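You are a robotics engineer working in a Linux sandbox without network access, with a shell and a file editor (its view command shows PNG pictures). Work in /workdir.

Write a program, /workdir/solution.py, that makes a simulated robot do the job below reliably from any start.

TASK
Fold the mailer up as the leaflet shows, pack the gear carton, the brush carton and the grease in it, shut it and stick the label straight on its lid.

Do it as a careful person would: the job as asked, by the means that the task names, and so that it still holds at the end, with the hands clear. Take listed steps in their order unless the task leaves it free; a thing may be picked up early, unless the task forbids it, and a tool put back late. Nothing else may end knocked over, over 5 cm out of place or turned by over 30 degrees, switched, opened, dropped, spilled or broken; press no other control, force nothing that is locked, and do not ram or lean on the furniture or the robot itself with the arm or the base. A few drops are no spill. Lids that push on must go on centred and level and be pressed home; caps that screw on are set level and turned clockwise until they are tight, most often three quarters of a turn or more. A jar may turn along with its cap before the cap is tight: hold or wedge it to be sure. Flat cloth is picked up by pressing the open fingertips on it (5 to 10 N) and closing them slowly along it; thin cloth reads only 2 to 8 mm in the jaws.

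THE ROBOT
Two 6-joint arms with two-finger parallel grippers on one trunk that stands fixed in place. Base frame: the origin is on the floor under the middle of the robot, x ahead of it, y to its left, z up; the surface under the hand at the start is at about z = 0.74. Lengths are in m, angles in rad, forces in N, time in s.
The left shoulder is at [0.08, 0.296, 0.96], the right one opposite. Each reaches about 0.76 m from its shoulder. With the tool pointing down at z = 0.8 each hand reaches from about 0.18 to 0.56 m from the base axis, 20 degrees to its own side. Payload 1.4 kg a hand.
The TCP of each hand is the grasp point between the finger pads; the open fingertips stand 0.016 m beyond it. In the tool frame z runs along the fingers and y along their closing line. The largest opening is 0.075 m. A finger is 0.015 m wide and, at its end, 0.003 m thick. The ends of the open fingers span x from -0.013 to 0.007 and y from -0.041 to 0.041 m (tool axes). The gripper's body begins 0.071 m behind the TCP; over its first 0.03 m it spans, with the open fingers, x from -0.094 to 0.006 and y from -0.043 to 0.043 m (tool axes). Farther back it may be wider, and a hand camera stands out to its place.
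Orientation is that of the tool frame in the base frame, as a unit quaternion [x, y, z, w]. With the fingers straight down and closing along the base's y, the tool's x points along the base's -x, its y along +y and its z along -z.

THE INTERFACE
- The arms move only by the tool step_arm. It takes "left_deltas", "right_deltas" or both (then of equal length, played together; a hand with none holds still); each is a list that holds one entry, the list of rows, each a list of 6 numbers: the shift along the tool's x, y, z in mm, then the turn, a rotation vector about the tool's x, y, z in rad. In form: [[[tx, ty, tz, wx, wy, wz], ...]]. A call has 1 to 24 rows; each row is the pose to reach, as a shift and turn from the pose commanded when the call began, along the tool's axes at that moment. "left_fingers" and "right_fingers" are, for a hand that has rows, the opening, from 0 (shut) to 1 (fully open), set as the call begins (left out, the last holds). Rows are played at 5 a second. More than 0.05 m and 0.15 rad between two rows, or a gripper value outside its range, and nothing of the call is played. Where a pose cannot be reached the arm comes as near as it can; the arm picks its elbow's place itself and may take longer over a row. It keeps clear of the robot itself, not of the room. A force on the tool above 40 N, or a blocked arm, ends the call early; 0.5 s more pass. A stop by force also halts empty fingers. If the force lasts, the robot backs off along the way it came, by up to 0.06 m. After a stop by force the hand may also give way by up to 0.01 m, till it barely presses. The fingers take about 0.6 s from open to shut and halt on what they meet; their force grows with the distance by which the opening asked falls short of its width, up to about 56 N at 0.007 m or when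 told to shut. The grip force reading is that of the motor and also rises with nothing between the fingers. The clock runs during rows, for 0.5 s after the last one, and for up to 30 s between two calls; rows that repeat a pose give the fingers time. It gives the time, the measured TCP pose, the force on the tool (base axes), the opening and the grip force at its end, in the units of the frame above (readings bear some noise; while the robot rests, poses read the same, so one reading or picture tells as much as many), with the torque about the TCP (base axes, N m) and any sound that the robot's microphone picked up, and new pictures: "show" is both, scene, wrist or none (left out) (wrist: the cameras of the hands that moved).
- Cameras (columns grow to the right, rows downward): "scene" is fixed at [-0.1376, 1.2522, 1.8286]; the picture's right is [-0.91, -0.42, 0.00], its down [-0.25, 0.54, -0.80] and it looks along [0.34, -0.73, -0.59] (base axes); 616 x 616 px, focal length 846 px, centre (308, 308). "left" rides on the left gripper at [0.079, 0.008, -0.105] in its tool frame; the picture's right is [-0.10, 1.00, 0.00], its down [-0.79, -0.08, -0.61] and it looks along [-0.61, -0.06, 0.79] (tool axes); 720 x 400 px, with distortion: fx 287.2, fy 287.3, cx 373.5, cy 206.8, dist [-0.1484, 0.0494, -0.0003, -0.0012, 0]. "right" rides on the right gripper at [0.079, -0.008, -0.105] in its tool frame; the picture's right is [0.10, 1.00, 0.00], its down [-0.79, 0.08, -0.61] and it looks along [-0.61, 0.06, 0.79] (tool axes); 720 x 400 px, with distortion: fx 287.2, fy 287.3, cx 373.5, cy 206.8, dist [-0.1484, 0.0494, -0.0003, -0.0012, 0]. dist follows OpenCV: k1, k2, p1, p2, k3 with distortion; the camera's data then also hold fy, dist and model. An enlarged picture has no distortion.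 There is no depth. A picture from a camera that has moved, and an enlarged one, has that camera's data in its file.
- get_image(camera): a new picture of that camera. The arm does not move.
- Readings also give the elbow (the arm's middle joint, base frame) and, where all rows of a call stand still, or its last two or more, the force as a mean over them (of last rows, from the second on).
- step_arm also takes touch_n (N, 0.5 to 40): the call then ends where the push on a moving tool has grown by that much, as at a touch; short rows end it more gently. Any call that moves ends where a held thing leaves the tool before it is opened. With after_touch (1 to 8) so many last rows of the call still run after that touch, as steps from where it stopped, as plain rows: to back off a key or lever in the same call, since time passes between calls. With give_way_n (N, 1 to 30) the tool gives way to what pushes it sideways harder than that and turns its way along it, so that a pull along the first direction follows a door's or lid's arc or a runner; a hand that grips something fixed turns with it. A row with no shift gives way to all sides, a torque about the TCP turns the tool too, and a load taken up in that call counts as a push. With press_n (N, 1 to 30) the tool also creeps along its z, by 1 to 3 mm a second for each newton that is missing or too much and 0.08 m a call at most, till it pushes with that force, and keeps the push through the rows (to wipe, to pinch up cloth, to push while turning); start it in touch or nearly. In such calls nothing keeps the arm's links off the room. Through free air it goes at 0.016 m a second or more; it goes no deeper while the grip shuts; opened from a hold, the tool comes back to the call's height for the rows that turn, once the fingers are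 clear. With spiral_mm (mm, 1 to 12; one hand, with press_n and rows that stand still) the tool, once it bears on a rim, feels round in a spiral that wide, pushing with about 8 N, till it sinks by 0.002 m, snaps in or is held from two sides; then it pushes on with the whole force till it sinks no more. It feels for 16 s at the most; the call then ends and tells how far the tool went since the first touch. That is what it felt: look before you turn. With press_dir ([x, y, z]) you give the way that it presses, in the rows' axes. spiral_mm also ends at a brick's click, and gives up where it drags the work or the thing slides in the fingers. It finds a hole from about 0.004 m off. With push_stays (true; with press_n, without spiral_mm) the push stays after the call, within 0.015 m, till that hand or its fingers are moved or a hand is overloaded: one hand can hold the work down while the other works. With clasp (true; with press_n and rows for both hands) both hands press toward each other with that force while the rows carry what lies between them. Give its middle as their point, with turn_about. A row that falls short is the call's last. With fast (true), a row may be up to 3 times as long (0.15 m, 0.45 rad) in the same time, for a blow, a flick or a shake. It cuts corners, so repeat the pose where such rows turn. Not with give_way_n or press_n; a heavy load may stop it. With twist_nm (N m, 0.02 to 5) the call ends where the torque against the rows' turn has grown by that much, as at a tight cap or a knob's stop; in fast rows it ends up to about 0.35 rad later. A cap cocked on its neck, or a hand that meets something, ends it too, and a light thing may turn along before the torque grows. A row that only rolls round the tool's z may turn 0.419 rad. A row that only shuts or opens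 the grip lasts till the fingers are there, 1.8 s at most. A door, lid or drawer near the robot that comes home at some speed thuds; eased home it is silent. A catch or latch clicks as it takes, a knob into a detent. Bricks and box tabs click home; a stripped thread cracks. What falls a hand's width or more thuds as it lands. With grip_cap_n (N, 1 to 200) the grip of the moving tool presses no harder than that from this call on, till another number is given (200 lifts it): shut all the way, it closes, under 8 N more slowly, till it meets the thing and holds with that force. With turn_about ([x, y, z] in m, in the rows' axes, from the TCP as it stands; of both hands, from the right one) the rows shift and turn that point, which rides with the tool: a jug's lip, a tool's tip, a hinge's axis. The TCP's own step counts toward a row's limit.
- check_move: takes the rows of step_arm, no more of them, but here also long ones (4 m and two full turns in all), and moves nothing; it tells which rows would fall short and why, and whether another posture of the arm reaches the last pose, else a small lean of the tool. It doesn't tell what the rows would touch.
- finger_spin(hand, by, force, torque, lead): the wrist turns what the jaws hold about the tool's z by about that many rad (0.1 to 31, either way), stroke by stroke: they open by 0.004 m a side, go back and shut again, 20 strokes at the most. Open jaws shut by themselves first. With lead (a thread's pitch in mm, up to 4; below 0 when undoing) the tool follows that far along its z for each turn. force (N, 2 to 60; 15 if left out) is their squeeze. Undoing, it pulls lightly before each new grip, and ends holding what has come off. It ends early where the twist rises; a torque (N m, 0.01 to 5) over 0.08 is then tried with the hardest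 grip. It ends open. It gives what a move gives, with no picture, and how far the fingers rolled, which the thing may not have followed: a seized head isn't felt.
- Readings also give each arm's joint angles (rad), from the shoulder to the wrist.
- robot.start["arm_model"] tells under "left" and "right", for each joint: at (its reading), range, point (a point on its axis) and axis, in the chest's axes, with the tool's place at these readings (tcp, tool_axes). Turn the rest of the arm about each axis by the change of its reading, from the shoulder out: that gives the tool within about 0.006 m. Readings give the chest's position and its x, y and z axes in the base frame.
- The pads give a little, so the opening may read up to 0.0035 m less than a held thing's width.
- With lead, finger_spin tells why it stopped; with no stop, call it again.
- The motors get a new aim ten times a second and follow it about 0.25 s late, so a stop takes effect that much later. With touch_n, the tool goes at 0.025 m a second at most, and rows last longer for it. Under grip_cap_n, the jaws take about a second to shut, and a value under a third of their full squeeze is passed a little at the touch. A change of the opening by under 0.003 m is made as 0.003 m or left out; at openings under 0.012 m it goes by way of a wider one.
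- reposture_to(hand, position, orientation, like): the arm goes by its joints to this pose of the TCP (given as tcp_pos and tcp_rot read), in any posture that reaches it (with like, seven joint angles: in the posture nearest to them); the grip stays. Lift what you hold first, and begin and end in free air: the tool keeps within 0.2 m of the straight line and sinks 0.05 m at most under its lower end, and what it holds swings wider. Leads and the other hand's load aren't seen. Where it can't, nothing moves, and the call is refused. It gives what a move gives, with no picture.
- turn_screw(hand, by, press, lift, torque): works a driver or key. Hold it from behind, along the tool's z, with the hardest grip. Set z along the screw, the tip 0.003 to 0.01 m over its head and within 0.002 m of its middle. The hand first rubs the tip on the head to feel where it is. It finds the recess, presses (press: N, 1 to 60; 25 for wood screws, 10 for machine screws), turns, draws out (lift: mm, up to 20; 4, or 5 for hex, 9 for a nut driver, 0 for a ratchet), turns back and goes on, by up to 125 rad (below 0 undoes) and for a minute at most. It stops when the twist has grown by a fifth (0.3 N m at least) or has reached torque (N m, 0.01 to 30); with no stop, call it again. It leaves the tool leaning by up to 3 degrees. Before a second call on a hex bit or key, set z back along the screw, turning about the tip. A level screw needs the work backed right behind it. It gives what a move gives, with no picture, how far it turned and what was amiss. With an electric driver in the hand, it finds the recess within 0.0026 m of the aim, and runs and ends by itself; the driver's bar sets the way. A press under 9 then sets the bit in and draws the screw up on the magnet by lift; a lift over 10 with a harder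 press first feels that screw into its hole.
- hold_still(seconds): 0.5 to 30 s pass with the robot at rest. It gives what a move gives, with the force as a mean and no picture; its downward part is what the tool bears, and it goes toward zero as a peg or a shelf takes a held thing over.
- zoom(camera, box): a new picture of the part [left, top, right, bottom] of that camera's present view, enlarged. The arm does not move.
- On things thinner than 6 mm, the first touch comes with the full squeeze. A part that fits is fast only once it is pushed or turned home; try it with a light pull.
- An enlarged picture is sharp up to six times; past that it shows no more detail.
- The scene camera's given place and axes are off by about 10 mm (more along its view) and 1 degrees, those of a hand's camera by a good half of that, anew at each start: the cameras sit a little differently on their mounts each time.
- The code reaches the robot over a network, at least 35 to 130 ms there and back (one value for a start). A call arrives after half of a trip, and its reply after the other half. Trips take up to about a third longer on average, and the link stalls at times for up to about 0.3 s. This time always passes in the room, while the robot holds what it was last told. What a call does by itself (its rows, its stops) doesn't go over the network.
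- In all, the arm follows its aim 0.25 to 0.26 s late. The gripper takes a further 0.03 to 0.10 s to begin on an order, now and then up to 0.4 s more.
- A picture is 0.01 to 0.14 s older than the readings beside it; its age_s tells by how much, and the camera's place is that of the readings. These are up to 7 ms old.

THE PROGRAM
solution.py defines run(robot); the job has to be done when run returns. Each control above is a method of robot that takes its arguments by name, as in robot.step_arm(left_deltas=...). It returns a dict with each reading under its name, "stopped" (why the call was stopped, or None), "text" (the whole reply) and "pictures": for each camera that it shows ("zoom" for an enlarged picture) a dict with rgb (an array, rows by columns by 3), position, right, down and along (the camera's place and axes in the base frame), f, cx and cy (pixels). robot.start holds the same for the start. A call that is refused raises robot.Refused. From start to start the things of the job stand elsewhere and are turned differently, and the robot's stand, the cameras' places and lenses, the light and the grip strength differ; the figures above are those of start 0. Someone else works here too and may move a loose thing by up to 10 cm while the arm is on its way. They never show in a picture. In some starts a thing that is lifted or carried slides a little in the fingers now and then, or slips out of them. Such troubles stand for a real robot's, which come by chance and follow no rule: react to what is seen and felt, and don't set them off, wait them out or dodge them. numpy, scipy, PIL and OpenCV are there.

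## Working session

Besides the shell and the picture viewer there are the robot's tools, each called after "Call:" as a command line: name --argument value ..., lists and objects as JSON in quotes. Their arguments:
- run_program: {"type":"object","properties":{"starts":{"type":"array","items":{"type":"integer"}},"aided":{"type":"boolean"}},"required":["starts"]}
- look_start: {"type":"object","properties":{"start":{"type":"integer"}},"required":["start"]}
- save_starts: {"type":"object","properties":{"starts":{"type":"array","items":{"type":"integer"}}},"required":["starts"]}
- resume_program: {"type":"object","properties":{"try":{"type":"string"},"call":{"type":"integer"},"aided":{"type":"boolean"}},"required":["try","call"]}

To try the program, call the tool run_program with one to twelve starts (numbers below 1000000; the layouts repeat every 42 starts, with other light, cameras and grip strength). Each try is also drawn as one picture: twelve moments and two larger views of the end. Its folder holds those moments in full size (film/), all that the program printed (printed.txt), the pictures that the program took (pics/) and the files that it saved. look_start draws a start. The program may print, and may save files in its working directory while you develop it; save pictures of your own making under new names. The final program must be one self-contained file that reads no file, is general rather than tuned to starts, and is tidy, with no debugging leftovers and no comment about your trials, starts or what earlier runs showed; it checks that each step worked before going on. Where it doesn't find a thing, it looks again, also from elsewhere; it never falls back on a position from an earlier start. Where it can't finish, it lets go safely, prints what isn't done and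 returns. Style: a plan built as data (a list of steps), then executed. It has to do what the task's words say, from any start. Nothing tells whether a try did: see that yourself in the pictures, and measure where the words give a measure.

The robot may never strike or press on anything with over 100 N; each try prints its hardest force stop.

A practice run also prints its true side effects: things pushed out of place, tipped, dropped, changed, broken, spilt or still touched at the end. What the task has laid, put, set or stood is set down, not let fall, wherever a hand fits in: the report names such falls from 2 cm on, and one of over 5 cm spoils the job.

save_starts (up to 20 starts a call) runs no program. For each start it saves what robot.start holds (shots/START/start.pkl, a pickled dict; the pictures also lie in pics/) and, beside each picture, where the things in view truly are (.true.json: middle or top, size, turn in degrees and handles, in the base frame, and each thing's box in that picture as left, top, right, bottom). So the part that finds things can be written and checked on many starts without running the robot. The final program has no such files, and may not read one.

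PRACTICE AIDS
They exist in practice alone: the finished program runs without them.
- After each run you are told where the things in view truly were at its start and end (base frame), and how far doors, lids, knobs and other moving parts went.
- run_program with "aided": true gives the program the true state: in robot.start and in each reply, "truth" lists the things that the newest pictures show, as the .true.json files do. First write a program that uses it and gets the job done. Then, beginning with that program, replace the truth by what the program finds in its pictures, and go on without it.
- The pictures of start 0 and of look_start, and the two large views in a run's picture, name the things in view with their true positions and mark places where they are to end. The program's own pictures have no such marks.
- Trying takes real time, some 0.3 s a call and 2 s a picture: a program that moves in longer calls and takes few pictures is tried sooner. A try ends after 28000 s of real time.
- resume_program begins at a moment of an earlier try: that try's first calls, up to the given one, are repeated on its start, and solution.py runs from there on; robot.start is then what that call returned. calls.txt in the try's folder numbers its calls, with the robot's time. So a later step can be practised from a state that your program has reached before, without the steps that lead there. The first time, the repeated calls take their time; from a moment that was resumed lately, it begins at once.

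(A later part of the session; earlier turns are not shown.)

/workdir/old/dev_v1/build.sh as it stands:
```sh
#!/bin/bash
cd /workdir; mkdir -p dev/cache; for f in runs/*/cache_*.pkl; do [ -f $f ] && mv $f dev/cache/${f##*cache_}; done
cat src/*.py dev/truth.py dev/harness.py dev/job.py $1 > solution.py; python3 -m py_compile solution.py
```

```bash
cd /workdir; cat dev/harness.py dev/build.sh dev/e3.py; cat src/j_pilot.py
```

```text
import sys,types,time,io,traceback,hashlib
SINGLES=['FLOOR_PIN','FLAP_PIN','WALL_PINCH','TUCK_PINCH','BACKSTOP','CLASP','NO_PUSH','NO_LOAD']
def _singles(): return {**{n:globals()[n] for n in SINGLES},'B0':BRIDGES[0],'B1':BRIDGES[1]}
class Pk(pickle.Pickler):
    def persistent_id(s,o):
        if isinstance(o,Spy): return 'spy'
        if isinstance(o,(type,types.FunctionType)) and globals().get(o.__name__) is o: return 'g:'+o.__name__
        for n,v in s.singles.items():
            if v is o: return n
class Upk(pickle.Unpickler):
    def persistent_load(s,k): return globals().get('SPY') if k=='spy' else globals()[k[2:]] if k[:2]=='g:' else _singles()[k]
def dump(o,path):
    with open(path,'wb') as f: p=Pk(f); p.singles=_singles(); p.dump(o)
def load(path): return Upk(open(path,'rb')).load()
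def say(*a):
    with open('log.txt','a') as f: print(*a,file=f)
def short(k): return ''.join(w[0] for w in k.split()) if ' ' in k else k
def fmt(v,d=0): return '['+' '.join(f'{x:.{d}f}' for x in v)+']'
class Spy:
    def __init__(s,robot,n=0):
        s._r=robot; s.n=n; s.start=robot.start; s.Refused=robot.Refused; s.truth={}; s.pics=0; s.seen(robot.start)
    def seen(s,r):
        s.now={t['name']:t for t in r.get('truth',[])}; s.truth.update(s.now); s.t=r.get('t',getattr(s,'t',0))
    def __getattr__(s,name):
        def call(**kw):
            if time.time()-T0>REAL_LIMIT: raise KeyboardInterrupt
            r=getattr(s._r,name)(**kw); s.n+=1; s.seen(r); s.pics+=name in('zoom','get_image')
            if r.get('stopped'): say('   !!',s.n,r['stopped'][:90])
            for line in r['text'].split('\n'):
                if 'sound' in line or 'heard' in line or 'click' in line or 'thud' in line or 'reach' in line: say('   >>',s.n,line[:120])
            return r
        return call
    def angles(s): return {NAMES[k]:t['now'] for k,t in s.truth.items() if k in NAMES}
def tbox(job,th=None):
    th=SPY.truth if th is None else th
    if 'mailer' not in th: return None
    keep={n:t for n,t in SPY.now.items() if n=='mailer' or NAMES.get(n) in('front','back','left outer','right outer')}
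    T=true_box(keep) if len(keep)>=3 and 'mailer' in keep else flat_pose(*th['mailer']['centre'][:2],th['mailer']['yaw']*DEG,0.7414)
    T=getattr(job,'gauge',np.eye(4))@T; T[2,3]=BENCH+CARD/2; return T
def pos(T): return fmt([T[0,3]*1e3,T[1,3]*1e3,wrap(heading(T)+np.pi/2)/DEG])
def off(A,B): D=inverse(A)@B; return fmt(np.r_[D[:2,3]*1e3,heading(D)/DEG],1)
def wrap_method(cls,name,before=None,after=None):
    old=getattr(cls,name)
    def new(s,*a,**k):
        if before: before(s,*a,**k)
        r=old(s,*a,**k)
        if after: after(s,r,*a,**k)
        return r
    setattr(cls,name,new)
def tag_view(rig,view,*a,**k): view.call=SPY.n; view.truth=dict(SPY.now)
wrap_method(Rig,'look',after=tag_view); wrap_method(Rig,'zoom',after=tag_view)
EXPECT={}
def angle_text(a,ref=None):
    return ' '.join(f'{short(k)}={v:.0f}' for k,v in a.items() if abs(v-EXPECT.get(k,0))>1.5)
def log_verify(job,name,move,tip,push):
    if 'DRY' in globals(): return
    a=job.rig.arms[name]; B=job.room.box; t=''
    if SPY.now:
        now={NAMES[k]:v['now'] for k,v in SPY.now.items() if k in NAMES}; t=angle_text(now); EXPECT.update({k:v for k,v in now.items() if abs(v-EXPECT.get(k,0))>1.5})
        if 'mailer' in SPY.now: t+=' box'+off(B,tbox(job))+(f" tilt {SPY.now['mailer'].get('tilt')}" if SPY.now['mailer'].get('tilt') else '')
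    say('     .',SPY.n,name[0].upper(),fmt(apply(inverse(B),a.tip[:3,3])*1e3+[0,0,1.4]),'m'+fmt(B[:3,:3].T@(a.aim-a.tip)[:3,3]*1e3),'F'+fmt(B[:3,:3].T@a.force),f'w{a.width*1e3:.1f}',t)
wrap_method(Job,'verify',before=log_verify)
def record(job,kind,views,**more):
    if 'DRY' in globals(): return
    rec=dict(kind=kind,n=SPY.n,views=[dict(call=v.call,camera=v.camera,frame=v.frame,truth=v.truth) for v in views],box=job.room.box,angles=dict(job.room.angles),
        balls={h:job.pilot.bulk(h)[0] for h in HANDS},tips={h:a.tip for h,a in job.rig.arms.items()},widths={h:a.width for h,a in job.rig.arms.items()},
        tbox=tbox(job),tangles=SPY.angles(),gauge=getattr(job,'gauge',None),holders=job.holders,phase=PHASE[0],items={k:v.frame for k,v in job.room.items.items()},label=job.room.label,**more)
    with open('records.pkl','ab') as f: pickle.dump(rec,f)
PHASE=['']
REAL={n:getattr(Job,n,None) for n in('measure','check_packed','study_label')}
def measure(job,views,creases):
    if 'DRY' in globals(): return
    record(job,'measure',views,creases=list(creases)); before=job.room.box
    if REAL['measure'] and MODE!='stub':
        t0=time.process_time(); REAL['measure'](job,views,creases); text=f'{time.process_time()-t0:.1f}s '
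        if SPY.truth:
            ta=SPY.angles(); text+='err'+off(tbox(job),job.room.box)+' '+' '.join(f'{short(k)}={v:.0f}({ta[k]:.0f})' for k,v in job.room.angles.items() if k in ta and (abs(v-ta[k])>3 or k in creases))
        else: text+=' '.join(f'{short(k)}={v:.0f}' for k,v in job.room.angles.items() if k in creases)
    else:
        job.room.box=tbox(job); job.room.angles={**job.room.angles,**SPY.angles()}; text=' '.join(f'{short(k)}={job.room.angles[k]:.0f}' for k in creases)
    say('   measure',[v.call for v in views],pos(job.room.box),'moved'+off(before,job.room.box),text)
Job.measure=measure
if not REAL['check_packed']:
    def check_packed(job,item):
        pts=apply(job.room.box,_cuboid(160,100,20)); record(job,'packed',[job.look_at(PACKER,pts,0.2,0.3),job.zoom(pts)],item=item); job.packed.add(item)
        t=SPY.truth.get(item)
        if t: say('   packed',item,fmt(apply(inverse(tbox(job)),apply(job.gauge,t['centre']))*1e3),t.get('tilt'))
    Job.check_packed=check_packed
if not REAL['study_label']:
    def study_label(job):
        tip=job.rig.arms[LABELLER].tip; record(job,'label',[job.look(LABELLER),job.zoom(tip[:3,3]+_cuboid(150,150,0))]); say('   label',SPY.truth.get('label'))
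    Job.study_label=study_label
def describe(grip): return f"{grip.cast.worker[0].upper()}{grip.cast.side:+d} {type(grip.hold).__name__ if grip.hold else '-'}"
def log_route(f,r):
    say(f'   route {time.process_time()-f.t0:.1f}s from',pos(f.job.room.box))
    for ph,st in list(zip(f.plan,f.stops))[:ROUTE_LINES[0]]: say('       ',ph.title[:30].ljust(30),describe(st.grip),pos(st.box),f'{st.rehearsal.margins(f.job.room,st.box[None])[0]*1e3:.0f}',[describe(l.grip)+f' {len(l.boxes)}' for l in st.legs] or '')
    ROUTE_LINES[0]=3
ROUTE_LINES=[20]
wrap_method(Foreman,'route',before=lambda f:setattr(f,'t0',time.process_time()),after=log_route)
def checkpoint(f):
    title=f.plan[0].title
    if title!=PHASE[0]:
        PHASE[0]=title; say(f'## {title} | call {SPY.n} t {SPY.t:.0f} pics {SPY.pics} cpu {time.process_time():.0f} real {time.time()-T0:.0f}')
        if STOP_AT and title.startswith(STOP_AT): raise KeyboardInterrupt
        if 'DRY' not in globals() and SAVE:
            for st in f.stops:
                for r in [st.rehearsal]+[l.rehearsal for l in st.legs]: r.fields={}
            rp=f.job.rig.reply; f.job.rig.reply=None; dump((f.job,f.stops,len(f.plan),SPY.n,SPY.truth),f'ck_{SPY.n}.pkl'); f.job.rig.reply=rp
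wrap_method(Foreman,'arrive',before=checkpoint)
wrap_method(Job,'take',before=lambda j,g:g!=j.grip and g.hold and say('  take',describe(g),SPY.n))
wrap_method(Job,'carry',before=lambda j,l:say('  carry to',pos(l.boxes[-1]),SPY.n))
wrap_method(Job,'set_aside',before=lambda j,n,*a:say('  set aside',n,SPY.n),after=lambda j,r,n,*a:say('  put at',pos(j.room.items[n].frame)))
wrap_method(Job,'feel',after=lambda j,r,*a:say('   felt',fmt(r[:3,3]*1e3,1),SPY.n))
_jf=Arm.joints_for
def jf(s,tip,near):
    q,m=_jf(s,tip,near)
    if m<0.03: say('   reach',s.name,round(m,3),fmt(q,2),'near',fmt(near,2),'ideal',fmt(s.linkage.joints(tip[None])[0],2),'err',fmt(s.errors[:6],2))
    return q,m
Arm.joints_for=jf
wrap_method(Job,'let_go',before=lambda j:say('  let go',SPY.n))
def log_notice(j,r,name,view):
    t=view.truth.get(name); T=j.room.label@pose([0,0.04,0]) if name=='label' and r else j.room.items[name].frame if r else None
    say('   notice',name,view.call,r and pos(T),off(j.gauge@flat_pose(*t['centre'][:2],t['yaw']*DEG),T) if r and t and hasattr(j,'gauge') else '')
wrap_method(Job,'notice',after=log_notice)
for c_ in(Fold,Pack,Stick): wrap_method(c_,'perform',before=lambda s,j,g,a:say('  do',getattr(getattr(s,'script',None),'__name__',getattr(s,'item','label')),getattr(s,'fixed','') or '',describe(g),'try',a,SPY.n))
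_print=print
def print(*a,**k):
    if 'file' in k: return _print(*a,**k)
    say('!!!!',*a); _print(str(a[0])[:120]); SETBACKS[0]-=1
    if SETBACKS[0]<=0: raise KeyboardInterrupt
_get_ready=get_ready
def get_ready(job):
    if RESUME: return
    key=hashlib.md5(np.array(SPY.start['pictures']['scene']['position']).tobytes()).hexdigest()[:8]+'.pkl' if CACHE else ''
    if CACHE and os.path.exists('/workdir/dev/cache/'+key):
        old=load('/workdir/dev/cache/'+key)
        for h,a in job.rig.arms.items(): a.mount=old.rig.arms[h].mount; a.set_errors(old.rig.arms[h].errors); a.resync()
        job.survey.__dict__.update({**old.survey.__dict__,'arms':job.rig.arms}); job.room.__dict__.update({**old.room.__dict__,'arms':job.rig.arms})
        job.pilot.ceiling=BENCH+0.06
        for h in HANDS: job.park(h)
        job.pilot.ceiling=BENCH; job.look('scene')
    else:
        _get_ready(job)
        if CACHE: rp=job.rig.reply; job.rig.reply=None; dump(job,'cache_'+key); job.rig.reply=rp
    if SPY.truth: job.gauge=job.room.box@inverse(true_box(SPY.truth)); say('gauge',off(true_box(SPY.truth),job.room.box))
    r=job.room; say('edge',round(r.edge,3),'leaflet',pos(r.leaflet.frame),r.leaflet.size.round(2),'pinch',label_pinch_for(r))
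_run=run; _Job=Job; _Foreman=Foreman; RESUME=None; STOP_AT=None; SAVE=True; MODE='stub'; CK=None
def run(robot):
    global SPY,T0,RESUME
    SPY=Spy(robot); T0=time.time()
    if robot.start['t']>0:
        job,stops,count,SPY.n,truth=RESUME=load(CK); SPY.truth={**truth,**SPY.truth}; job.rig.reply=robot.start
        for h,a in job.rig.arms.items(): assert np.abs(a.read[:3,3]-robot.start[h+'_tcp_pos']).max()<0.002 or 'text' in robot.start,'wrong call'
        _Job.__new__=staticmethod(lambda cls,*a:job); _Job.__init__=lambda s,r:None
        def init(s,job,plan): s.job,s.plan,s.stops=job,list(plan)[-count:],(stops if KEEP_ROUTE else [])
        _Foreman.__init__=init
    try: _run(SPY)
    except KeyboardInterrupt: pass
    except Exception: say(traceback.format_exc()); raise
    finally: say(f'## end call {SPY.n} t {SPY.t:.0f} pics {SPY.pics} cpu {time.process_time():.0f} real {time.time()-T0:.0f}')
KEEP_ROUTE=True; CACHE=False; REAL_LIMIT=1e9; SETBACKS=[99]
#!/bin/bash
# usage: dev/build.sh ['python settings'] [file]
cd /workdir; for f in runs/*/cache_*.pkl; do [ -f $f ] && mv $f dev/cache/${f##*cache_}; done
cat src/*.py dev/truth.py dev/harness.py $2 > solution.py; echo "$1" >> solution.py; python3 -m py_compile solution.py

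def bridge_experiment(job):
    room=job.room; rng=np.random.default_rng(int(room.box[0,3]*1e5))
    def margin(g):
        r=rehearse(g,[Loosen({})],room.angles); return min([r.margins(room,room.box[None])[0]]+[r.footprint_margins(t,room.box[None])[0] for t in room.items.values()])
    grips=sorted([Grip(c,h) for c in CASTS for h in BRIDGES],key=margin,reverse=True); grip=grips[0]; ok=margin(grip)>0
    if not ok:
        grip=max(grips,key=lambda g:rehearse(g,[],room.angles).margins(room,room.box[None])[0])
    cast,hold=grip; name=cast.hand(HOLDER); arm=job.rig.arms[name]; say(describe(grip),hold.tip[0,3],'tilt ok',ok)
    global log_verify
    def play(*m): job.play(cast.moves(list(m)))
    def local(): return cast.tip(inverse(room.box)@arm.tip)
    def corner(): return (apply(local(),[0.006,0,0])-apply(hold.tip,[0.006,0,0]))*1e3+[0.8,0,0.5]
    Job.verify=lambda j,n,m,t,p:m.exact and j.rig.settle(n,t,p)
    for force in rng.permutation([10,16,24,35]):
        job.rig.look('scene'); room.box=tbox(job); down=raised(hold.tip,1.5)
        play(Move({HOLDER:[raised(down,40),raised(down,8)]},fingers={HOLDER:0.046},grip_cap_n=200))
        prof=[]
        for dx in (-5,-4,-3,-2,-1,0,1,2):
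            at=shifted(down,dx,0,0)
            play(Move({HOLDER:[raised(at,3),raised(at,3),at,(at,press(4))]},0.005,rest=2)); prof.append((dx,*corner()))
            play(Move({HOLDER:[at,raised(at,3)]},0.005,rest=0))
        say('profile',' '.join(f'{p[1]:.1f}:{p[3]:.1f}' for p in prof))
        best=min(prof,key=lambda p:p[3]); at=shifted(down,best[0],0,0)
        play(Move({HOLDER:[raised(at,3),raised(at,3),at,(at,press(4))]},0.005,rest=2)); c0=corner()
        play(Move({HOLDER:(at,press(5))},fingers={HOLDER:0.0},grip_cap_n=int(force),rest=8))
        text=f'force {force} at {fmt(c0,1)} -> {fmt(corner(),1)} w {arm.width*1e3:.1f} gf {job.rig.reply[name+"_gripper_force"]:.0f}'
        if arm.width>0.02:
            h=copy(hold); h.tip=shifted(hold.tip,corner()[0]-0.8,0,0); play(Move({HOLDER:h.tip}))
            try:
                for m in (loosen_moves(h) if ok else [Move({HOLDER:[raised(h.tip,12),h.tip]},0.005)]):
                    m.options['carrying']=True; m.dwell=0; play(m); text+=f' {arm.width*1e3:.1f}'
            except Failed as e: text+=' LOST'
        say(text); play(Move({HOLDER:local()},fingers={HOLDER:0.046},grip_cap_n=200,rest=2),Move({HOLDER:raised(local(),20)},0.01))
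        room.angles={n:0.0 for n in CREASES}
_ready2=get_ready
def get_ready(job):
    _ready2(job)
    if not RESUME: bridge_experiment(job); raise KeyboardInterrupt


# ---------------------------------------------------------------- through free air

ROOMY = 0.035
JOINT_WEIGHTS = np.array([1.0, 1.0, 0.8, 0.6, 0.6, 0.5])
NO_LOAD = np.zeros((0, 4))
ITEM_LOAD = np.array([(x, y, -5, 14) for x in (-12, 12) for y in (-16, 16)]) * MM
LABEL_LOAD = np.array([(x, 0, z, 14) for x in (-16, 16) for z in (10, 35, 58)]) * MM


def in_wrist_view(cameras, points):
    """For each pose of a hand's camera, which points it sees past its own fingers."""
    local = (points - cameras[:, None, :3, 3]) @ cameras[:, :3, :3]
    x, y = np.moveaxis(local[..., :2] / np.maximum(local[..., 2:], 1e-3), -1, 0)
    return (np.abs(x) < 1.25) & (y > -0.68) & (y < 0.55) & (np.abs(x) > 0.6 * y + 0.03)


class Pilot:
    """Takes the hands from place to place, clear of the room and of each other."""

    def __init__(self, rig, room, scene_eye):
        self.rig, self.room, self.scene_eye = rig, room, scene_eye
        self.loads, self.ceiling = {name: NO_LOAD for name in HANDS}, BENCH
        self.random = np.random.default_rng(0)

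    def bulk(self, name, q=None, width=0.0):
        arm = self.rig.arms[name]
        q, width = (arm.posture[None], arm.width) if q is None else (q, width)
        return arm.linkage.balls(q, np.vstack([hand_balls(width), self.loads[name]]), whole=True)

    def gaps(self, name, q, width=0.0):
        """The least gap to anything in each of these postures."""
        balls = self.bulk(name, q, width)
        lower, upper = balls[:, :-len(UPPER_ARM)], balls[:, -len(UPPER_ARM):]
        return np.min([least_gaps(self.room.blocks + self.room.loose_blocks, lower[:, 2:]),
                       (lower[..., 2] - lower[..., 3]).min(1) - self.ceiling,
                       ball_gaps(lower[:, 3:], self.bulk(other_hand(name))), ball_gaps(lower[:, ARM_BALLS:], upper)], 0)

    @staticmethod
    def along(corners, count):
        """Postures at even steps along each of these broken lines."""
        shares = np.linspace(0, corners.shape[1] - 1, count)
        k = np.minimum(shares.astype(int), corners.shape[1] - 2)
        return corners[:, k] + (shares - k)[:, None] * (corners[:, k + 1] - corners[:, k])

    def way(self, name, first, last, width):
        """Corners of a clear and short way between two postures."""
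        arm = self.rig.arms[name]
        ends = self.gaps(name, np.array([first, last]), width)
        low = np.min([arm.linkage.low + arm.errors[:6] + [0.15, 0.15, 0.65, 0.15, 0.35, 0.15], first, last], 0)
        high = np.max([arm.linkage.high + arm.errors[:6] - [0.15, 0.15, 0.15, 0.15, 0.35, 0.15], first, last], 0)

        def rate(ways):
            q = self.along(ways, 37)
            gaps = self.gaps(name, q.reshape(-1, 6), width).reshape(len(ways), -1)
            steps = np.linalg.norm(np.diff(q, axis=1) * JOINT_WEIGHTS, axis=2)
            gone = np.c_[np.zeros(len(ways)), steps.cumsum(1)]
            wanted = np.minimum(ROOMY, np.minimum(ends[0] + 0.12 * gone, ends[1] + 0.12 * (gone[:, -1:] - gone)))
            short = np.maximum(wanted - gaps, 0)[:, 1:] / 0.008
            safe = (gaps > np.minimum(0.003, ends.min() - 0.003)).all(1)
            return gone[:, -1] + (short ** 2 * steps).sum(1) + 5 * ~safe, short.max(1), safe

        ways = np.linspace(first, last, 4)[None]
        for attempt in range(16):
            costs, short, safe = rate(ways)
            k = costs.argmin()
            if safe[k] and (short[k] < (0.6 if attempt < 2 else 1.2) or attempt > 4):
                return ways[k]
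            ways = np.repeat(ways[k][None], 48, 0)
            spread = self.random.choice([0.05, 0.12, 0.25, 0.5], (47, 1, 1)) / JOINT_WEIGHTS
            ways[1:, 1:3] += spread * (self.random.normal(size=(47, 1, 6)) + self.random.normal(size=(47, 2, 6))) / 2
            if attempt == 0:
                for row, rise in enumerate((40, 80, 130, 180), 1):
                    ways[row, 1:3] = arm.linkage.joints(raised(arm.linkage.tips(np.array([first, last])), rise))
            ways = np.where(np.isnan(ways), ways[0], ways).clip(low, high)
        raise Failed(f"the {name} hand finds no free way")

    def path(self, name, goal, width):
        """Fingertip poses, a row apart, that lead to the goal."""
        arm = self.rig.arms[name]
        last = arm.linkage.joints(goal[None])[0]
        if not np.isfinite(last).all():
            raise Failed(f"the {name} hand can't reach {np.round(goal[:3, 3], 3)}")
        first = arm.linkage.joints(arm.aim[None])[0]
        first = first if np.abs(first - arm.posture).max() < 0.3 else arm.posture
        if np.abs(last - first).max() < 0.12:
            return [goal]
        q = self.along(self.way(name, first, last, width)[None], 151)[0]
        tips = arm.linkage.tips(q)
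        steps = np.array([twist(inverse(a) @ b) for a, b in zip(tips, tips[1:])])
        rows = np.max([np.linalg.norm(steps[:, :3], axis=1) / 0.034, np.linalg.norm(steps[:, 3:], axis=1) / 0.098,
                       np.abs(np.diff(q, axis=0)).max(1) / 0.14], 0).cumsum()
        marks = np.linspace(0, rows[-1], int(np.ceil(rows[-1])) + 1)[1:-1]
        return [tips[k] for k in np.searchsorted(rows, marks) + 1] + [goal]

    def fly(self, name, goal, width=None, rest=1):
        arm = self.rig.arms[name]
        carrying = len(self.loads[name]) > 0
        fingers = {} if carrying or width is None else {name: width}
        self.rig.move({name: self.path(name, goal, max(arm.width, width or 0.0))}, 0.04, fingers, rest, carrying)

    def hiding(self, name, q, points):
        """The share of these points that the arm hides from the scene camera in each posture."""
        return balls_hide(self.bulk(name, q), np.tile(self.scene_eye, (len(q), 1)), points).mean(1)

    def effort(self, name, q):
        return np.linalg.norm((q - self.rig.arms[name].posture) * JOINT_WEIGHTS, axis=1)

    def distance_to_box(self, name):
        return np.linalg.norm((self.rig.arms[name].tip - self.room.box)[:3, 3])

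    def usable(self, name, tips, gap, most):
        """Some of these poses that the hand can take with this gap to everything, and their postures."""
        q, margin = self.room.postures(name, tips)
        keep = np.flatnonzero(margin > 0.012)[:4 * most]
        keep = keep[self.gaps(name, q[keep]) > gap][:most] if len(keep) else keep
        return tips[keep], q[keep]

    def outlooks(self, name, target, nearest, farthest, most=150):
        """Poses from which the hand's camera looks at a place from all round."""
        count = 3000
        azimuth, roll = self.random.uniform(-np.pi, np.pi, (2, count))
        slant = np.arccos(self.random.uniform(0.55, 1, count))
        axes = turns(2, azimuth) @ turns(1, np.pi - slant) @ turns(2, roll)
        cameras = np.tile(np.eye(4), (count, 1, 1))
        cameras[:, :3, 3] = target - axes[:, :, 2] * self.random.uniform(nearest, farthest, (count, 1))
        cameras[:, :3, :3] = axes @ turns(0, -self.random.uniform(0.2, 0.4, count))
        arm = self.rig.arms[name]
        return self.usable(name, np.concatenate([arm.aim[None], cameras @ inverse(arm.camera)]), 0.028, most)

    def vantage(self, name, points, nearest, farthest):
        """The pose from which the hand's camera sees these points best, while the scene camera sees them too."""
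        tips, q = self.outlooks(name, points.mean(0), nearest, farthest)
        if not len(tips):
            raise Failed(f"the {name} hand finds no place to look from")
        cameras = tips @ self.rig.arms[name].camera
        eyes = cameras[:, :3, 3]
        seen = in_wrist_view(cameras, points) & ~balls_hide(self.bulk(other_hand(name)), eyes, points)
        if self.room.box is not None:
            frames = {panel: self.room.box @ frame for panel, frame in panel_frames(self.room.angles).items()}
            seen &= ~np.array([card_hides(frames, eye, points, 2 * MM) for eye in eyes])
        worth = seen.mean(1) - 0.35 * self.hiding(name, q, points) - 0.07 * self.effort(name, q) \
            - 0.6 * np.linalg.norm(eyes - points.mean(0), axis=1)
        return tips[worth.argmax()]

    def berth(self, name):
        """A pose out at the arm's own side that leaves the scene camera its view of the bench."""
        side = self.rig.arms[name].side
        tips = np.array([pose([0.06 + reach * np.cos(swing * DEG), side * (0.3 + reach * np.sin(swing * DEG)), height],
                              tool_axes(side * swing, lean, side * swing))
                         for swing in (55, 70, 85) for reach in (0.22, 0.3, 0.38) for height in (0.9, 0.96) for lean in (0, 25)])
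        tips, q = self.usable(name, tips, 0.03, len(tips))
        bench = np.array([(x, y, BENCH + 0.04) for x in np.linspace(0.26, 0.6, 8) for y in np.linspace(-0.35, 0.4, 16)])
        return tips[(self.hiding(name, q, bench) + 0.02 * np.abs(q[:, 0] - LEVEL[0])).argmin()]
```

```bash
cd /workdir; cat src/m_job.py src/o_plan.py
```

```text
# ---------------------------------------------------------------- the robot at work

def apart(a, b):
    """How far two poses on the bench differ, a turn counting as its sweep at 0.15 m."""
    return max(np.linalg.norm((a - b)[:2, 3]), 0.15 * abs(wrap(heading(a) - heading(b))))


class Job:
    """What the robot knows of the bench, and its means to look and to act."""

    def __init__(self, robot):
        self.rig = Rig(robot)
        self.scene_view = View(robot.start["pictures"]["scene"])
        self.survey = Survey(self.rig.arms, self.scene_view.frame)
        self.room = Room(self.rig.arms)
        self.pilot = Pilot(self.rig, self.room, self.scene_view.frame[:3, 3])
        self.berths, self.grip, self.anchor, self.packed = {}, None, None, set()

    # ---- looking

    def camera_pose(self, camera):
        return self.survey.scene if camera == "scene" else self.rig.arms[camera].tip @ self.rig.arms[camera].camera

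    def look(self, camera):
        view = self.rig.look(camera)
        view.frame, view.camera = self.camera_pose(camera), camera
        return view

    def zoom(self, points):
        """An enlarged scene picture of these points."""
        side = self.scene_view.rgb.shape[0]
        pixels = np.nan_to_num(self.scene_view.project(points, self.survey.scene))
        half = np.clip(np.ptp(pixels, axis=0).max() / 2 + 12, side / 10, side / 2 - 1)
        middle = np.clip((pixels.min(0) + pixels.max(0)) / 2, half, side - half)
        view = self.rig.zoom("scene", np.r_[middle - half, middle + half])
        view.frame, view.camera = self.survey.scene @ inverse(self.survey.given) @ view.frame, "scene"
        return view

    def look_at(self, name, points, nearest=0.22, farthest=0.36):
        self.fly(name, self.pilot.vantage(name, points, nearest, farthest), 0.0, rest=2)
        return self.look(name)

    def card_points(self, creases=()):
        """Points on the mailer, more of them on what these creases swing."""
        frames = panel_frames(self.room.angles)
        return np.vstack([apply(self.room.box @ frames[name], CARD_POINTS[name][::24 if name in creases else 90])
                          for name in PANELS])

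    def inspect(self, name, creases=()):
        """Measure the mailer, and above all these creases, with a free hand's camera and the others."""
        points = self.card_points(creases)
        views = [self.look_at(name, points), self.zoom(points)]
        self.measure(views + [self.look(holder) for holder in self.holders], creases)

    def notice(self, name, view):
        """Look for an item or the label in a picture, near its last place first."""
        kind, room = KINDS[name], self.room
        last = room.items[name].frame if name in room.items else room.label if name == "label" else None
        place = None if last is None else spot(view, kind, last[:2, 3] - 0.06, last[:2, 3] + 0.06)
        if place is None:
            place = spot(view, kind, (0.18, -0.6), (0.78, 0.6))
        if place is None:
            return False
        if name == "label":
            place = place @ flat_pose(0, 0, np.pi * (place[0, 1] < 0))
            room.label = place @ pose([0, -LABEL_LENGTH / 2, kind.size[2]])
            room.feeder = Thing(place @ pose([0, 0.0425, 0]), (0.12, 0.118, 0.075))
        else:
            turned = 0.0 if last is None else heading(last) - heading(place)
            turned = turned if kind.ring is not None else np.pi * round(turned / np.pi)
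            room.items[name] = Thing(place @ flat_pose(0, 0, turned), kind.size)
        return True

    def find(self, name):
        """Search for an item or the label with a hand's camera, all over the bench if need be."""
        hand = LABELLER if name == "label" else PACKER
        side = self.rig.arms[hand].side
        known = self.room.label if name == "label" else self.room.items[name].frame if name in self.room.items else None
        places = [(x, y * side, BENCH + 0.03) for y in (0.4, 0.15, -0.1) for x in (0.32, 0.56)]
        for place in ([] if known is None else [known[:3, 3]] * 2) + places:
            with suppress(Failed):
                if self.notice(name, self.look_at(hand, place + _disc(140, 0)[::2], 0.25, 0.42)):
                    return
        raise Failed(f"the {name} is nowhere to be seen")

    # ---- moving

    @property
    def holders(self):
        return [self.grip.cast.hand(role) for role in self.grip.hold.roles] if self.grip else []

    def park(self, name):
        if name not in self.berths:
            self.berths[name] = self.pilot.berth(name)
        if np.abs(self.rig.arms[name].aim - self.berths[name]).max() > 0.05:
            self.pilot.fly(name, self.berths[name], 0.0, rest=0)

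    def make_way(self, name, tips):
        """Park the other hand if it is idle and in the way of these poses."""
        other = other_hand(name)
        q = self.rig.arms[name].linkage.joints(np.array(tips))
        if other not in self.holders and (ball_gaps(self.pilot.bulk(name, q, 0.04), self.pilot.bulk(other)) < 0.03).any():
            self.park(other)

    def fly(self, name, goal, width=None, rest=0):
        self.make_way(name, [blend(self.rig.arms[name].aim, goal, 0.5), goal])
        self.pilot.fly(name, goal, width, rest)

    def play(self, moves, frame=None):
        """Play moves given in a frame: the box's unless told otherwise, and for a hand that holds, its anchor."""
        frame, clicks = self.room.box if frame is None else frame, self.rig.clicks
        frames = {name: self.anchor if name in self.holders else frame for name in HANDS}
        movers = [name for name in HANDS if any(name in move.paths for move in moves)]
        if len(movers) == 1:
            self.make_way(movers[0], [frames[movers[0]] @ tip for move in moves for tip, _ in move.paths[movers[0]]])
        arrived = set(self.holders)
        for move in moves:
            if move.clicks and self.rig.clicks >= clicks + move.clicks:
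                continue
            paths = {name: [(frames[name] @ tip, frames[name][:3, :3] @ push) for tip, push in path]
                     for name, path in move.paths.items()}
            for name in [name for name in paths if name not in arrived]:
                arrived.add(name)
                if np.abs(self.rig.arms[name].aim - paths[name][0][0]).max() > 0.05:
                    self.pilot.fly(name, paths[name][0][0], move.fingers.get(name))
            self.rig.move(paths, move.pace, move.fingers, **move.options)
            self.room.angles = {**self.room.angles, **move.card}
            for name, path in paths.items():
                self.verify(name, move, *path[-1])
                if move.taps:
                    frames[name] = self.room.box = self.feel(name, path[-1][0], move.taps) @ frames[name]
            if move.dwell:
                self.rig.wait(move.dwell)

    def verify(self, name, move, tip, push):
        arm = self.rig.arms[name]
        if move.exact:
            self.rig.settle(name, tip, push)
        if move.firm and np.linalg.norm((arm.aim - arm.tip)[:3, 3]) > 0.012:
            raise Failed(f"the {name} hand slid off")
        if move.span and not move.span[0] < arm.width < move.span[1]:
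            raise Failed(f"the {name} hand has no proper grip")

    def feel(self, name, over, offsets):
        """Tap the card at these offsets ahead of a pose till the fingertips sink into slots; returns the shift to there."""
        arm, heights = self.rig.arms[name], []
        for offset in offsets:
            shift = pose(-unit(over[:3, 0] * [1, 1, 0]) * offset * MM)
            down = raised(shift @ over, -3)
            self.rig.move({name: [shift @ over, shift @ over, down, (down, press(4))]}, 0.005, rest=2)
            heights.append(arm.tip[2, 3])
            if heights[-1] < np.median(heights[:-1] or heights) - 1 * MM:
                return shift
            self.rig.move({name: [down, shift @ over]}, 0.005, rest=0)
        raise Failed(f"the {name} hand doesn't find the slots")

    def take(self, grip):
        """Take a hold of the mailer, after a last look from just above."""
        if grip == self.grip:
            return
        self.leave()
        if grip.hold is None:
            return
        holder = grip.cast.hand(HOLDER)
        for _ in range(3):
            seen = self.room.box
            moves = grip.cast.moves(grip.hold.take(grip.cast.angles(self.room.angles)))
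            self.fly(holder, seen @ moves[0].paths[holder][0][0], 0.0, rest=2)
            self.measure([self.look(holder), self.zoom(self.card_points())], ())
            if apart(seen, self.room.box) < 0.015:
                break
        self.play(moves)
        self.grip, self.anchor = grip, self.room.box

    def leave(self):
        if self.grip:
            self.play(self.grip.cast.moves(self.grip.hold.leave(self.grip.cast.angles(self.room.angles))))
            self.grip = None

    def carry(self, leg):
        """Take the mailer along a leg of its route, and correct what it then is off by."""
        cast, hold = leg.grip
        self.take(leg.grip)
        if WORKER not in hold.roles:
            self.park(cast.worker)
        for boxes in (leg.boxes[1:], leg.boxes[-1:]):
            mirror = MIRROR if cast.side < 0 else np.eye(4)
            shifts = [inverse(self.anchor) @ box @ inverse(self.room.box) @ self.anchor for box in boxes]
            self.play(cast.moves([hold.carry([mirror @ shift @ mirror for shift in shifts])]))
            self.anchor, self.room.box = self.anchor @ shifts[-1], boxes[-1]
            self.play(cast.moves(hold.take(self.room.angles)[-1:]))
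            if WORKER in hold.roles:
                self.leave()
            self.inspect(cast.worker)
            if self.grip is None or apart(self.room.box, boxes[-1]) < 0.006:
                break

    def pick_up(self, name, choose):
        """Hover over an item till it is seen to lie still, then lift it. Choose gives a grasp and what goes with it."""
        for _ in range(4):
            planned, (grasp, *rest) = self.room.items[name].frame, choose()
            self.play(Cast(PACKER, 1).moves([hover_move(*grasp)]), planned)
            if not self.notice(name, self.look(PACKER)):
                self.find(name)
            elif apart(planned, self.room.items[name].frame) < 0.02:
                self.play(Cast(PACKER, 1).moves(pick_moves(*grasp)), self.room.items[name].frame)
                self.pilot.loads[PACKER] = ITEM_LOAD
                del self.room.items[name]
                return grasp, *rest
        raise Failed(f"the {name} doesn't lie where it was seen")

    def set_aside(self, name, box, angles, sweeps):
        self.leave()
        grasp, place = self.pick_up(name, partial(side_place, self.room, name, box, angles, sweeps))
        self.play(Cast(PACKER, 1).moves(put_moves(*grasp, 35)), place)
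        self.pilot.loads[PACKER], self.room.items[name] = NO_LOAD, Thing(place, KINDS[name].size)

    def let_go(self):
        """Take the load off both hands, open those that grip and lift them clear."""
        for name in sorted(HANDS, key=lambda name: name in self.holders):
            arm = self.rig.arms[name]
            self.pilot.loads[name] = NO_LOAD
            if self.pilot.gaps(name, arm.posture[None], arm.width)[0] < 0.02:
                width = min(arm.width + 0.018, 0.075) if arm.width > 0.0005 else 0.0
                with suppress(Failed):
                    self.rig.move({name: arm.tip}, fingers={name: width}, grip_cap_n=200, rest=2)
                way = unit(UP - arm.aim[:3, 2])
                for _ in range(3):
                    with suppress(Failed):
                        self.rig.move({name: pose(0.025 * way) @ arm.aim}, 0.013, rest=0)
        self.grip = None


# ---------------------------------------------------------------- steps
# A step's moves serve the router's rehearsal too. After each try of a step, the pictures tell whether it is done.

class Fold:
    """Moves that leave some creases at least at the given angles. A fold with a peak goes farther at each new try."""

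    def __init__(self, script, goal, peak=None, **fixed):
        self.script, self.goal, self.peak, self.fixed = script, goal, peak, fixed

    def moves(self, angles, hold, attempt=0):
        return self.script(angles, **self.fixed, **({"peak": self.peak + 5 * attempt} if self.peak else {}))

    def reached(self, angles):
        return all(angles[crease] >= least for crease, least in self.goal.items())

    def done(self, job, grip):
        return self.reached(grip.cast.angles(job.room.angles))

    def perform(self, job, grip, attempt):
        moves = grip.cast.moves(self.moves(grip.cast.angles(job.room.angles), grip.hold, attempt))
        if not any(grip.cast.worker in move.paths for move in moves):
            job.park(grip.cast.worker)
        job.play(moves)
        job.inspect(grip.cast.worker, list(after({}, moves)))


class Pack:
    """An item goes to its slot in the box."""

    def __init__(self, item, x):
        self.item, self.slot = item, hand_at(x, -4, 9, (90, PACK_PITCH, 0))

    def moves(self, angles, hold):
        return put_moves(self.slot, KINDS[self.item].size[0], 72)

    def reached(self, angles):
        return False

    def done(self, job, grip):
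        return self.item in job.packed

    def perform(self, job, grip, attempt):
        room = job.room

        def choose():
            if not packing_grasp(room, self.item):
                job.set_aside(self.item, room.box, room.angles, [(rehearse(grip, [self], room.angles), room.box[None])])
            return [packing_grasp(room, self.item)]

        if self.item in room.items:
            job.pick_up(self.item, choose)
            job.play(grip.cast.moves(self.moves(room.angles, None)))
            job.pilot.loads[PACKER] = NO_LOAD
        job.check_packed(self.item)


class Stick:
    """The label goes from the feeder onto the lid."""

    def __init__(self, pinch):
        self.pinch, self.stuck = pinch, False
        self.place = LID_TOP @ pose([pinch.cast.side * LABEL_MIDDLE * MM, -LABEL_LENGTH / 2, 0])

    def moves(self, angles, hold):
        return lay_label_moves(self.place, self.pinch.skew) + smooth_label_moves(self.place)

    def reached(self, angles):
        return False

    def done(self, job, grip):
        return self.stuck

    def perform(self, job, grip, attempt):
        cast, slope, skew = self.pinch
        job.inspect(LABELLER)
        job.park(other_hand(LABELLER))
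        job.find("label")
        job.play(cast.moves(take_label_moves(slope, skew)), job.room.label)
        job.pilot.loads[LABELLER] = LABEL_LOAD
        job.study_label()
        job.play(cast.moves(lay_label_moves(self.place, skew)))
        job.pilot.loads[LABELLER] = NO_LOAD
        job.play(cast.moves(smooth_label_moves(self.place)))
        job.inspect(LABELLER, ["lid"])
        self.stuck = True


class Phase:
    """Steps that are done with one grip at one place, and the holds that can carry the mailer there."""

    def __init__(self, title, steps, holds=(None,), sides=(1, -1), workers=HANDS, carriers=(), regrips=1, support=FLOOR_CORNERS):
        self.title, self.steps, self.regrips, self.support = title, steps, regrips, support
        self.grips = [Grip(Cast(worker, side), hold) for worker in workers for side in sides for hold in holds]
        self.carriers = [Grip(cast, hold) for cast in CASTS for hold in carriers]
        self.packs = [step.item for step in steps if isinstance(step, Pack)]

    def steps_left(self, grip, angles):
        return [step for step in self.steps if not step.reached(grip.cast.angles(angles))] or self.steps[-1:]


def build_plan(pinch):
    """The leaflet's steps. Moves are written for the right side; side -1 mirrors them."""
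    ears = [Fold(ear_moves, {f"right {end} ear": 78}, 161, end=end) for end in ("front", "back")]
    raise_side = Fold(raise_side_moves, {"right outer": 32})
    lock_side = Fold(lock_side_moves, {"right outer": 80, "right top": 60, "right inner": 80})
    wing = Fold(wing_moves, {"right wing": 78}, 152)
    wall = [WALL_PINCH]
    return [
        Phase("raise the front wall", [Fold(lift_front_moves, {"front": 20}, 64), Fold(front_moves, {"front": 74}, 148)],
              [FLOOR_PIN], carriers=BRIDGES, regrips=3, support=np.vstack([FLOOR_CORNERS, [(0.02, -0.125, 0)]])),
        Phase("lift the back wall", [Fold(lift_back_moves, {"back": 16}, 66)], wall, carriers=wall, regrips=2),
        Phase("raise the back wall", [Fold(back_moves, {"back": 78}, 150)], [FLAP_PIN], carriers=wall),
        Phase("turn in the right ears", ears, wall, [1], carriers=wall),
        Phase("turn in the left ears", ears, wall, [-1], carriers=wall),
        Phase("roll and lock the left wall", [raise_side, Fold(square_back_moves, {"back": 84}, 93), lock_side], wall, [-1], carriers=wall),
        Phase("roll and lock the right wall", [raise_side, lock_side], wall, [1], carriers=wall),
        Phase("pack the three items", [Pack(item, x) for item, x in zip(ITEMS, (-49, -1, 49))], workers=[PACKER], carriers=wall),
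        Phase("turn in the lid's right wing", [wing], [TUCK_PINCH], [1], carriers=wall),
        Phase("turn in the lid's left wing", [wing, Fold(bend_tuck_moves, {"tuck": 25}, 74)], [TUCK_PINCH], [-1]),
        Phase("lower the lid", [Fold(lower_lid_moves, {"lid": 32})]),
        Phase("tuck the flap in", [Fold(curl_tuck_moves, {"tuck": 50}, 114), Fold(tuck_in_moves, {"lid": 60, "tuck": 88}, 116)], [BACKSTOP]),
        Phase("press the lid home", [Fold(press_lid_moves, {"lid": 87})]),
        Phase("stick the label on", [Stick(pinch)], sides=[pinch.cast.side], workers=[LABELLER], carriers=[CLASP]),
    ]


# ---------------------------------------------------------------- carrying the plan out

class Foreman:
    """Takes the job through the plan's phases, and finds a new route whenever the mailer has left the old one."""

    def __init__(self, job, plan):
        self.job, self.plan, self.stops = job, list(plan), []

    def on_route(self):
        room, stop = self.job.room, self.stops[0]
        if stop.legs:
            return apart(room.box, stop.legs[0].boxes[0]) < 0.02
        return not self.plan[0].carriers or (apart(room.box, stop.box) < 0.02 and stop.rehearsal.margins(room, room.box[None])[0] > 0)

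    def route(self):
        stops, aside = Router(self.job.room, self.plan).best()
        if not stops and not (self.stops and not self.stops[0].legs):
            raise Failed("the hands find no place at which to fold the mailer")
        self.stops = stops or self.stops
        sweeps = [(stop.rehearsal, stop.box[None]) for stop in self.stops]
        sweeps += [(leg.rehearsal, leg.boxes) for stop in self.stops for leg in stop.legs]
        for name in aside if stops else ():
            packing = next(stop for phase, stop in zip(self.plan, self.stops) if phase.packs)
            self.job.set_aside(name, packing.box, packing.rehearsal.start, sweeps)

    def arrive(self):
        for _ in range(3):
            if not self.stops or not self.on_route():
                self.route()
            while self.stops[0].legs and self.on_route():
                self.job.take(self.stops[0].legs[0].grip)
                if self.on_route():
                    self.job.carry(self.stops[0].legs.pop(0))
            if not self.stops[0].legs and self.on_route():
                return

    def work(self):
        job, grip = self.job, self.stops[0].grip
        for step in self.plan[0].steps:
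            for attempt in range(4):
                if step.done(job, grip):
                    break
                if attempt == 3:
                    raise Failed("the card doesn't stay as it should")
                if job.grip != grip:
                    job.take(grip)
                    if grip.hold in (WALL_PINCH, TUCK_PINCH):
                        job.inspect(grip.cast.worker)
                step.perform(job, grip, attempt)

    def carry_out(self):
        setbacks = 0
        while self.plan:
            try:
                if setbacks:
                    self.job.let_go()
                    self.job.inspect(min(HANDS, key=self.job.pilot.distance_to_box), CREASES)
                self.arrive()
                self.work()
            except Failed as trouble:
                setbacks += 1
                print(f"Setback at '{self.plan[0].title}': {trouble}")
                if setbacks > 3:
                    raise
            else:
                setbacks = 0
                del self.plan[0], self.stops[0]


def run(robot):
    job, foreman = Job(robot), None
    try:
        get_ready(job)
        foreman = Foreman(job, build_plan(label_pinch_for(job.room)))
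        foreman.carry_out()
    except (Failed, robot.Refused) as trouble:
        left = ", ".join(phase.title for phase in foreman.plan) if foreman else "the whole job"
        print(f"Stopped because {trouble}. Not done: {left}.")
    with suppress(Failed, robot.Refused):
        job.let_go()
        for name in HANDS:
            job.park(name)
```

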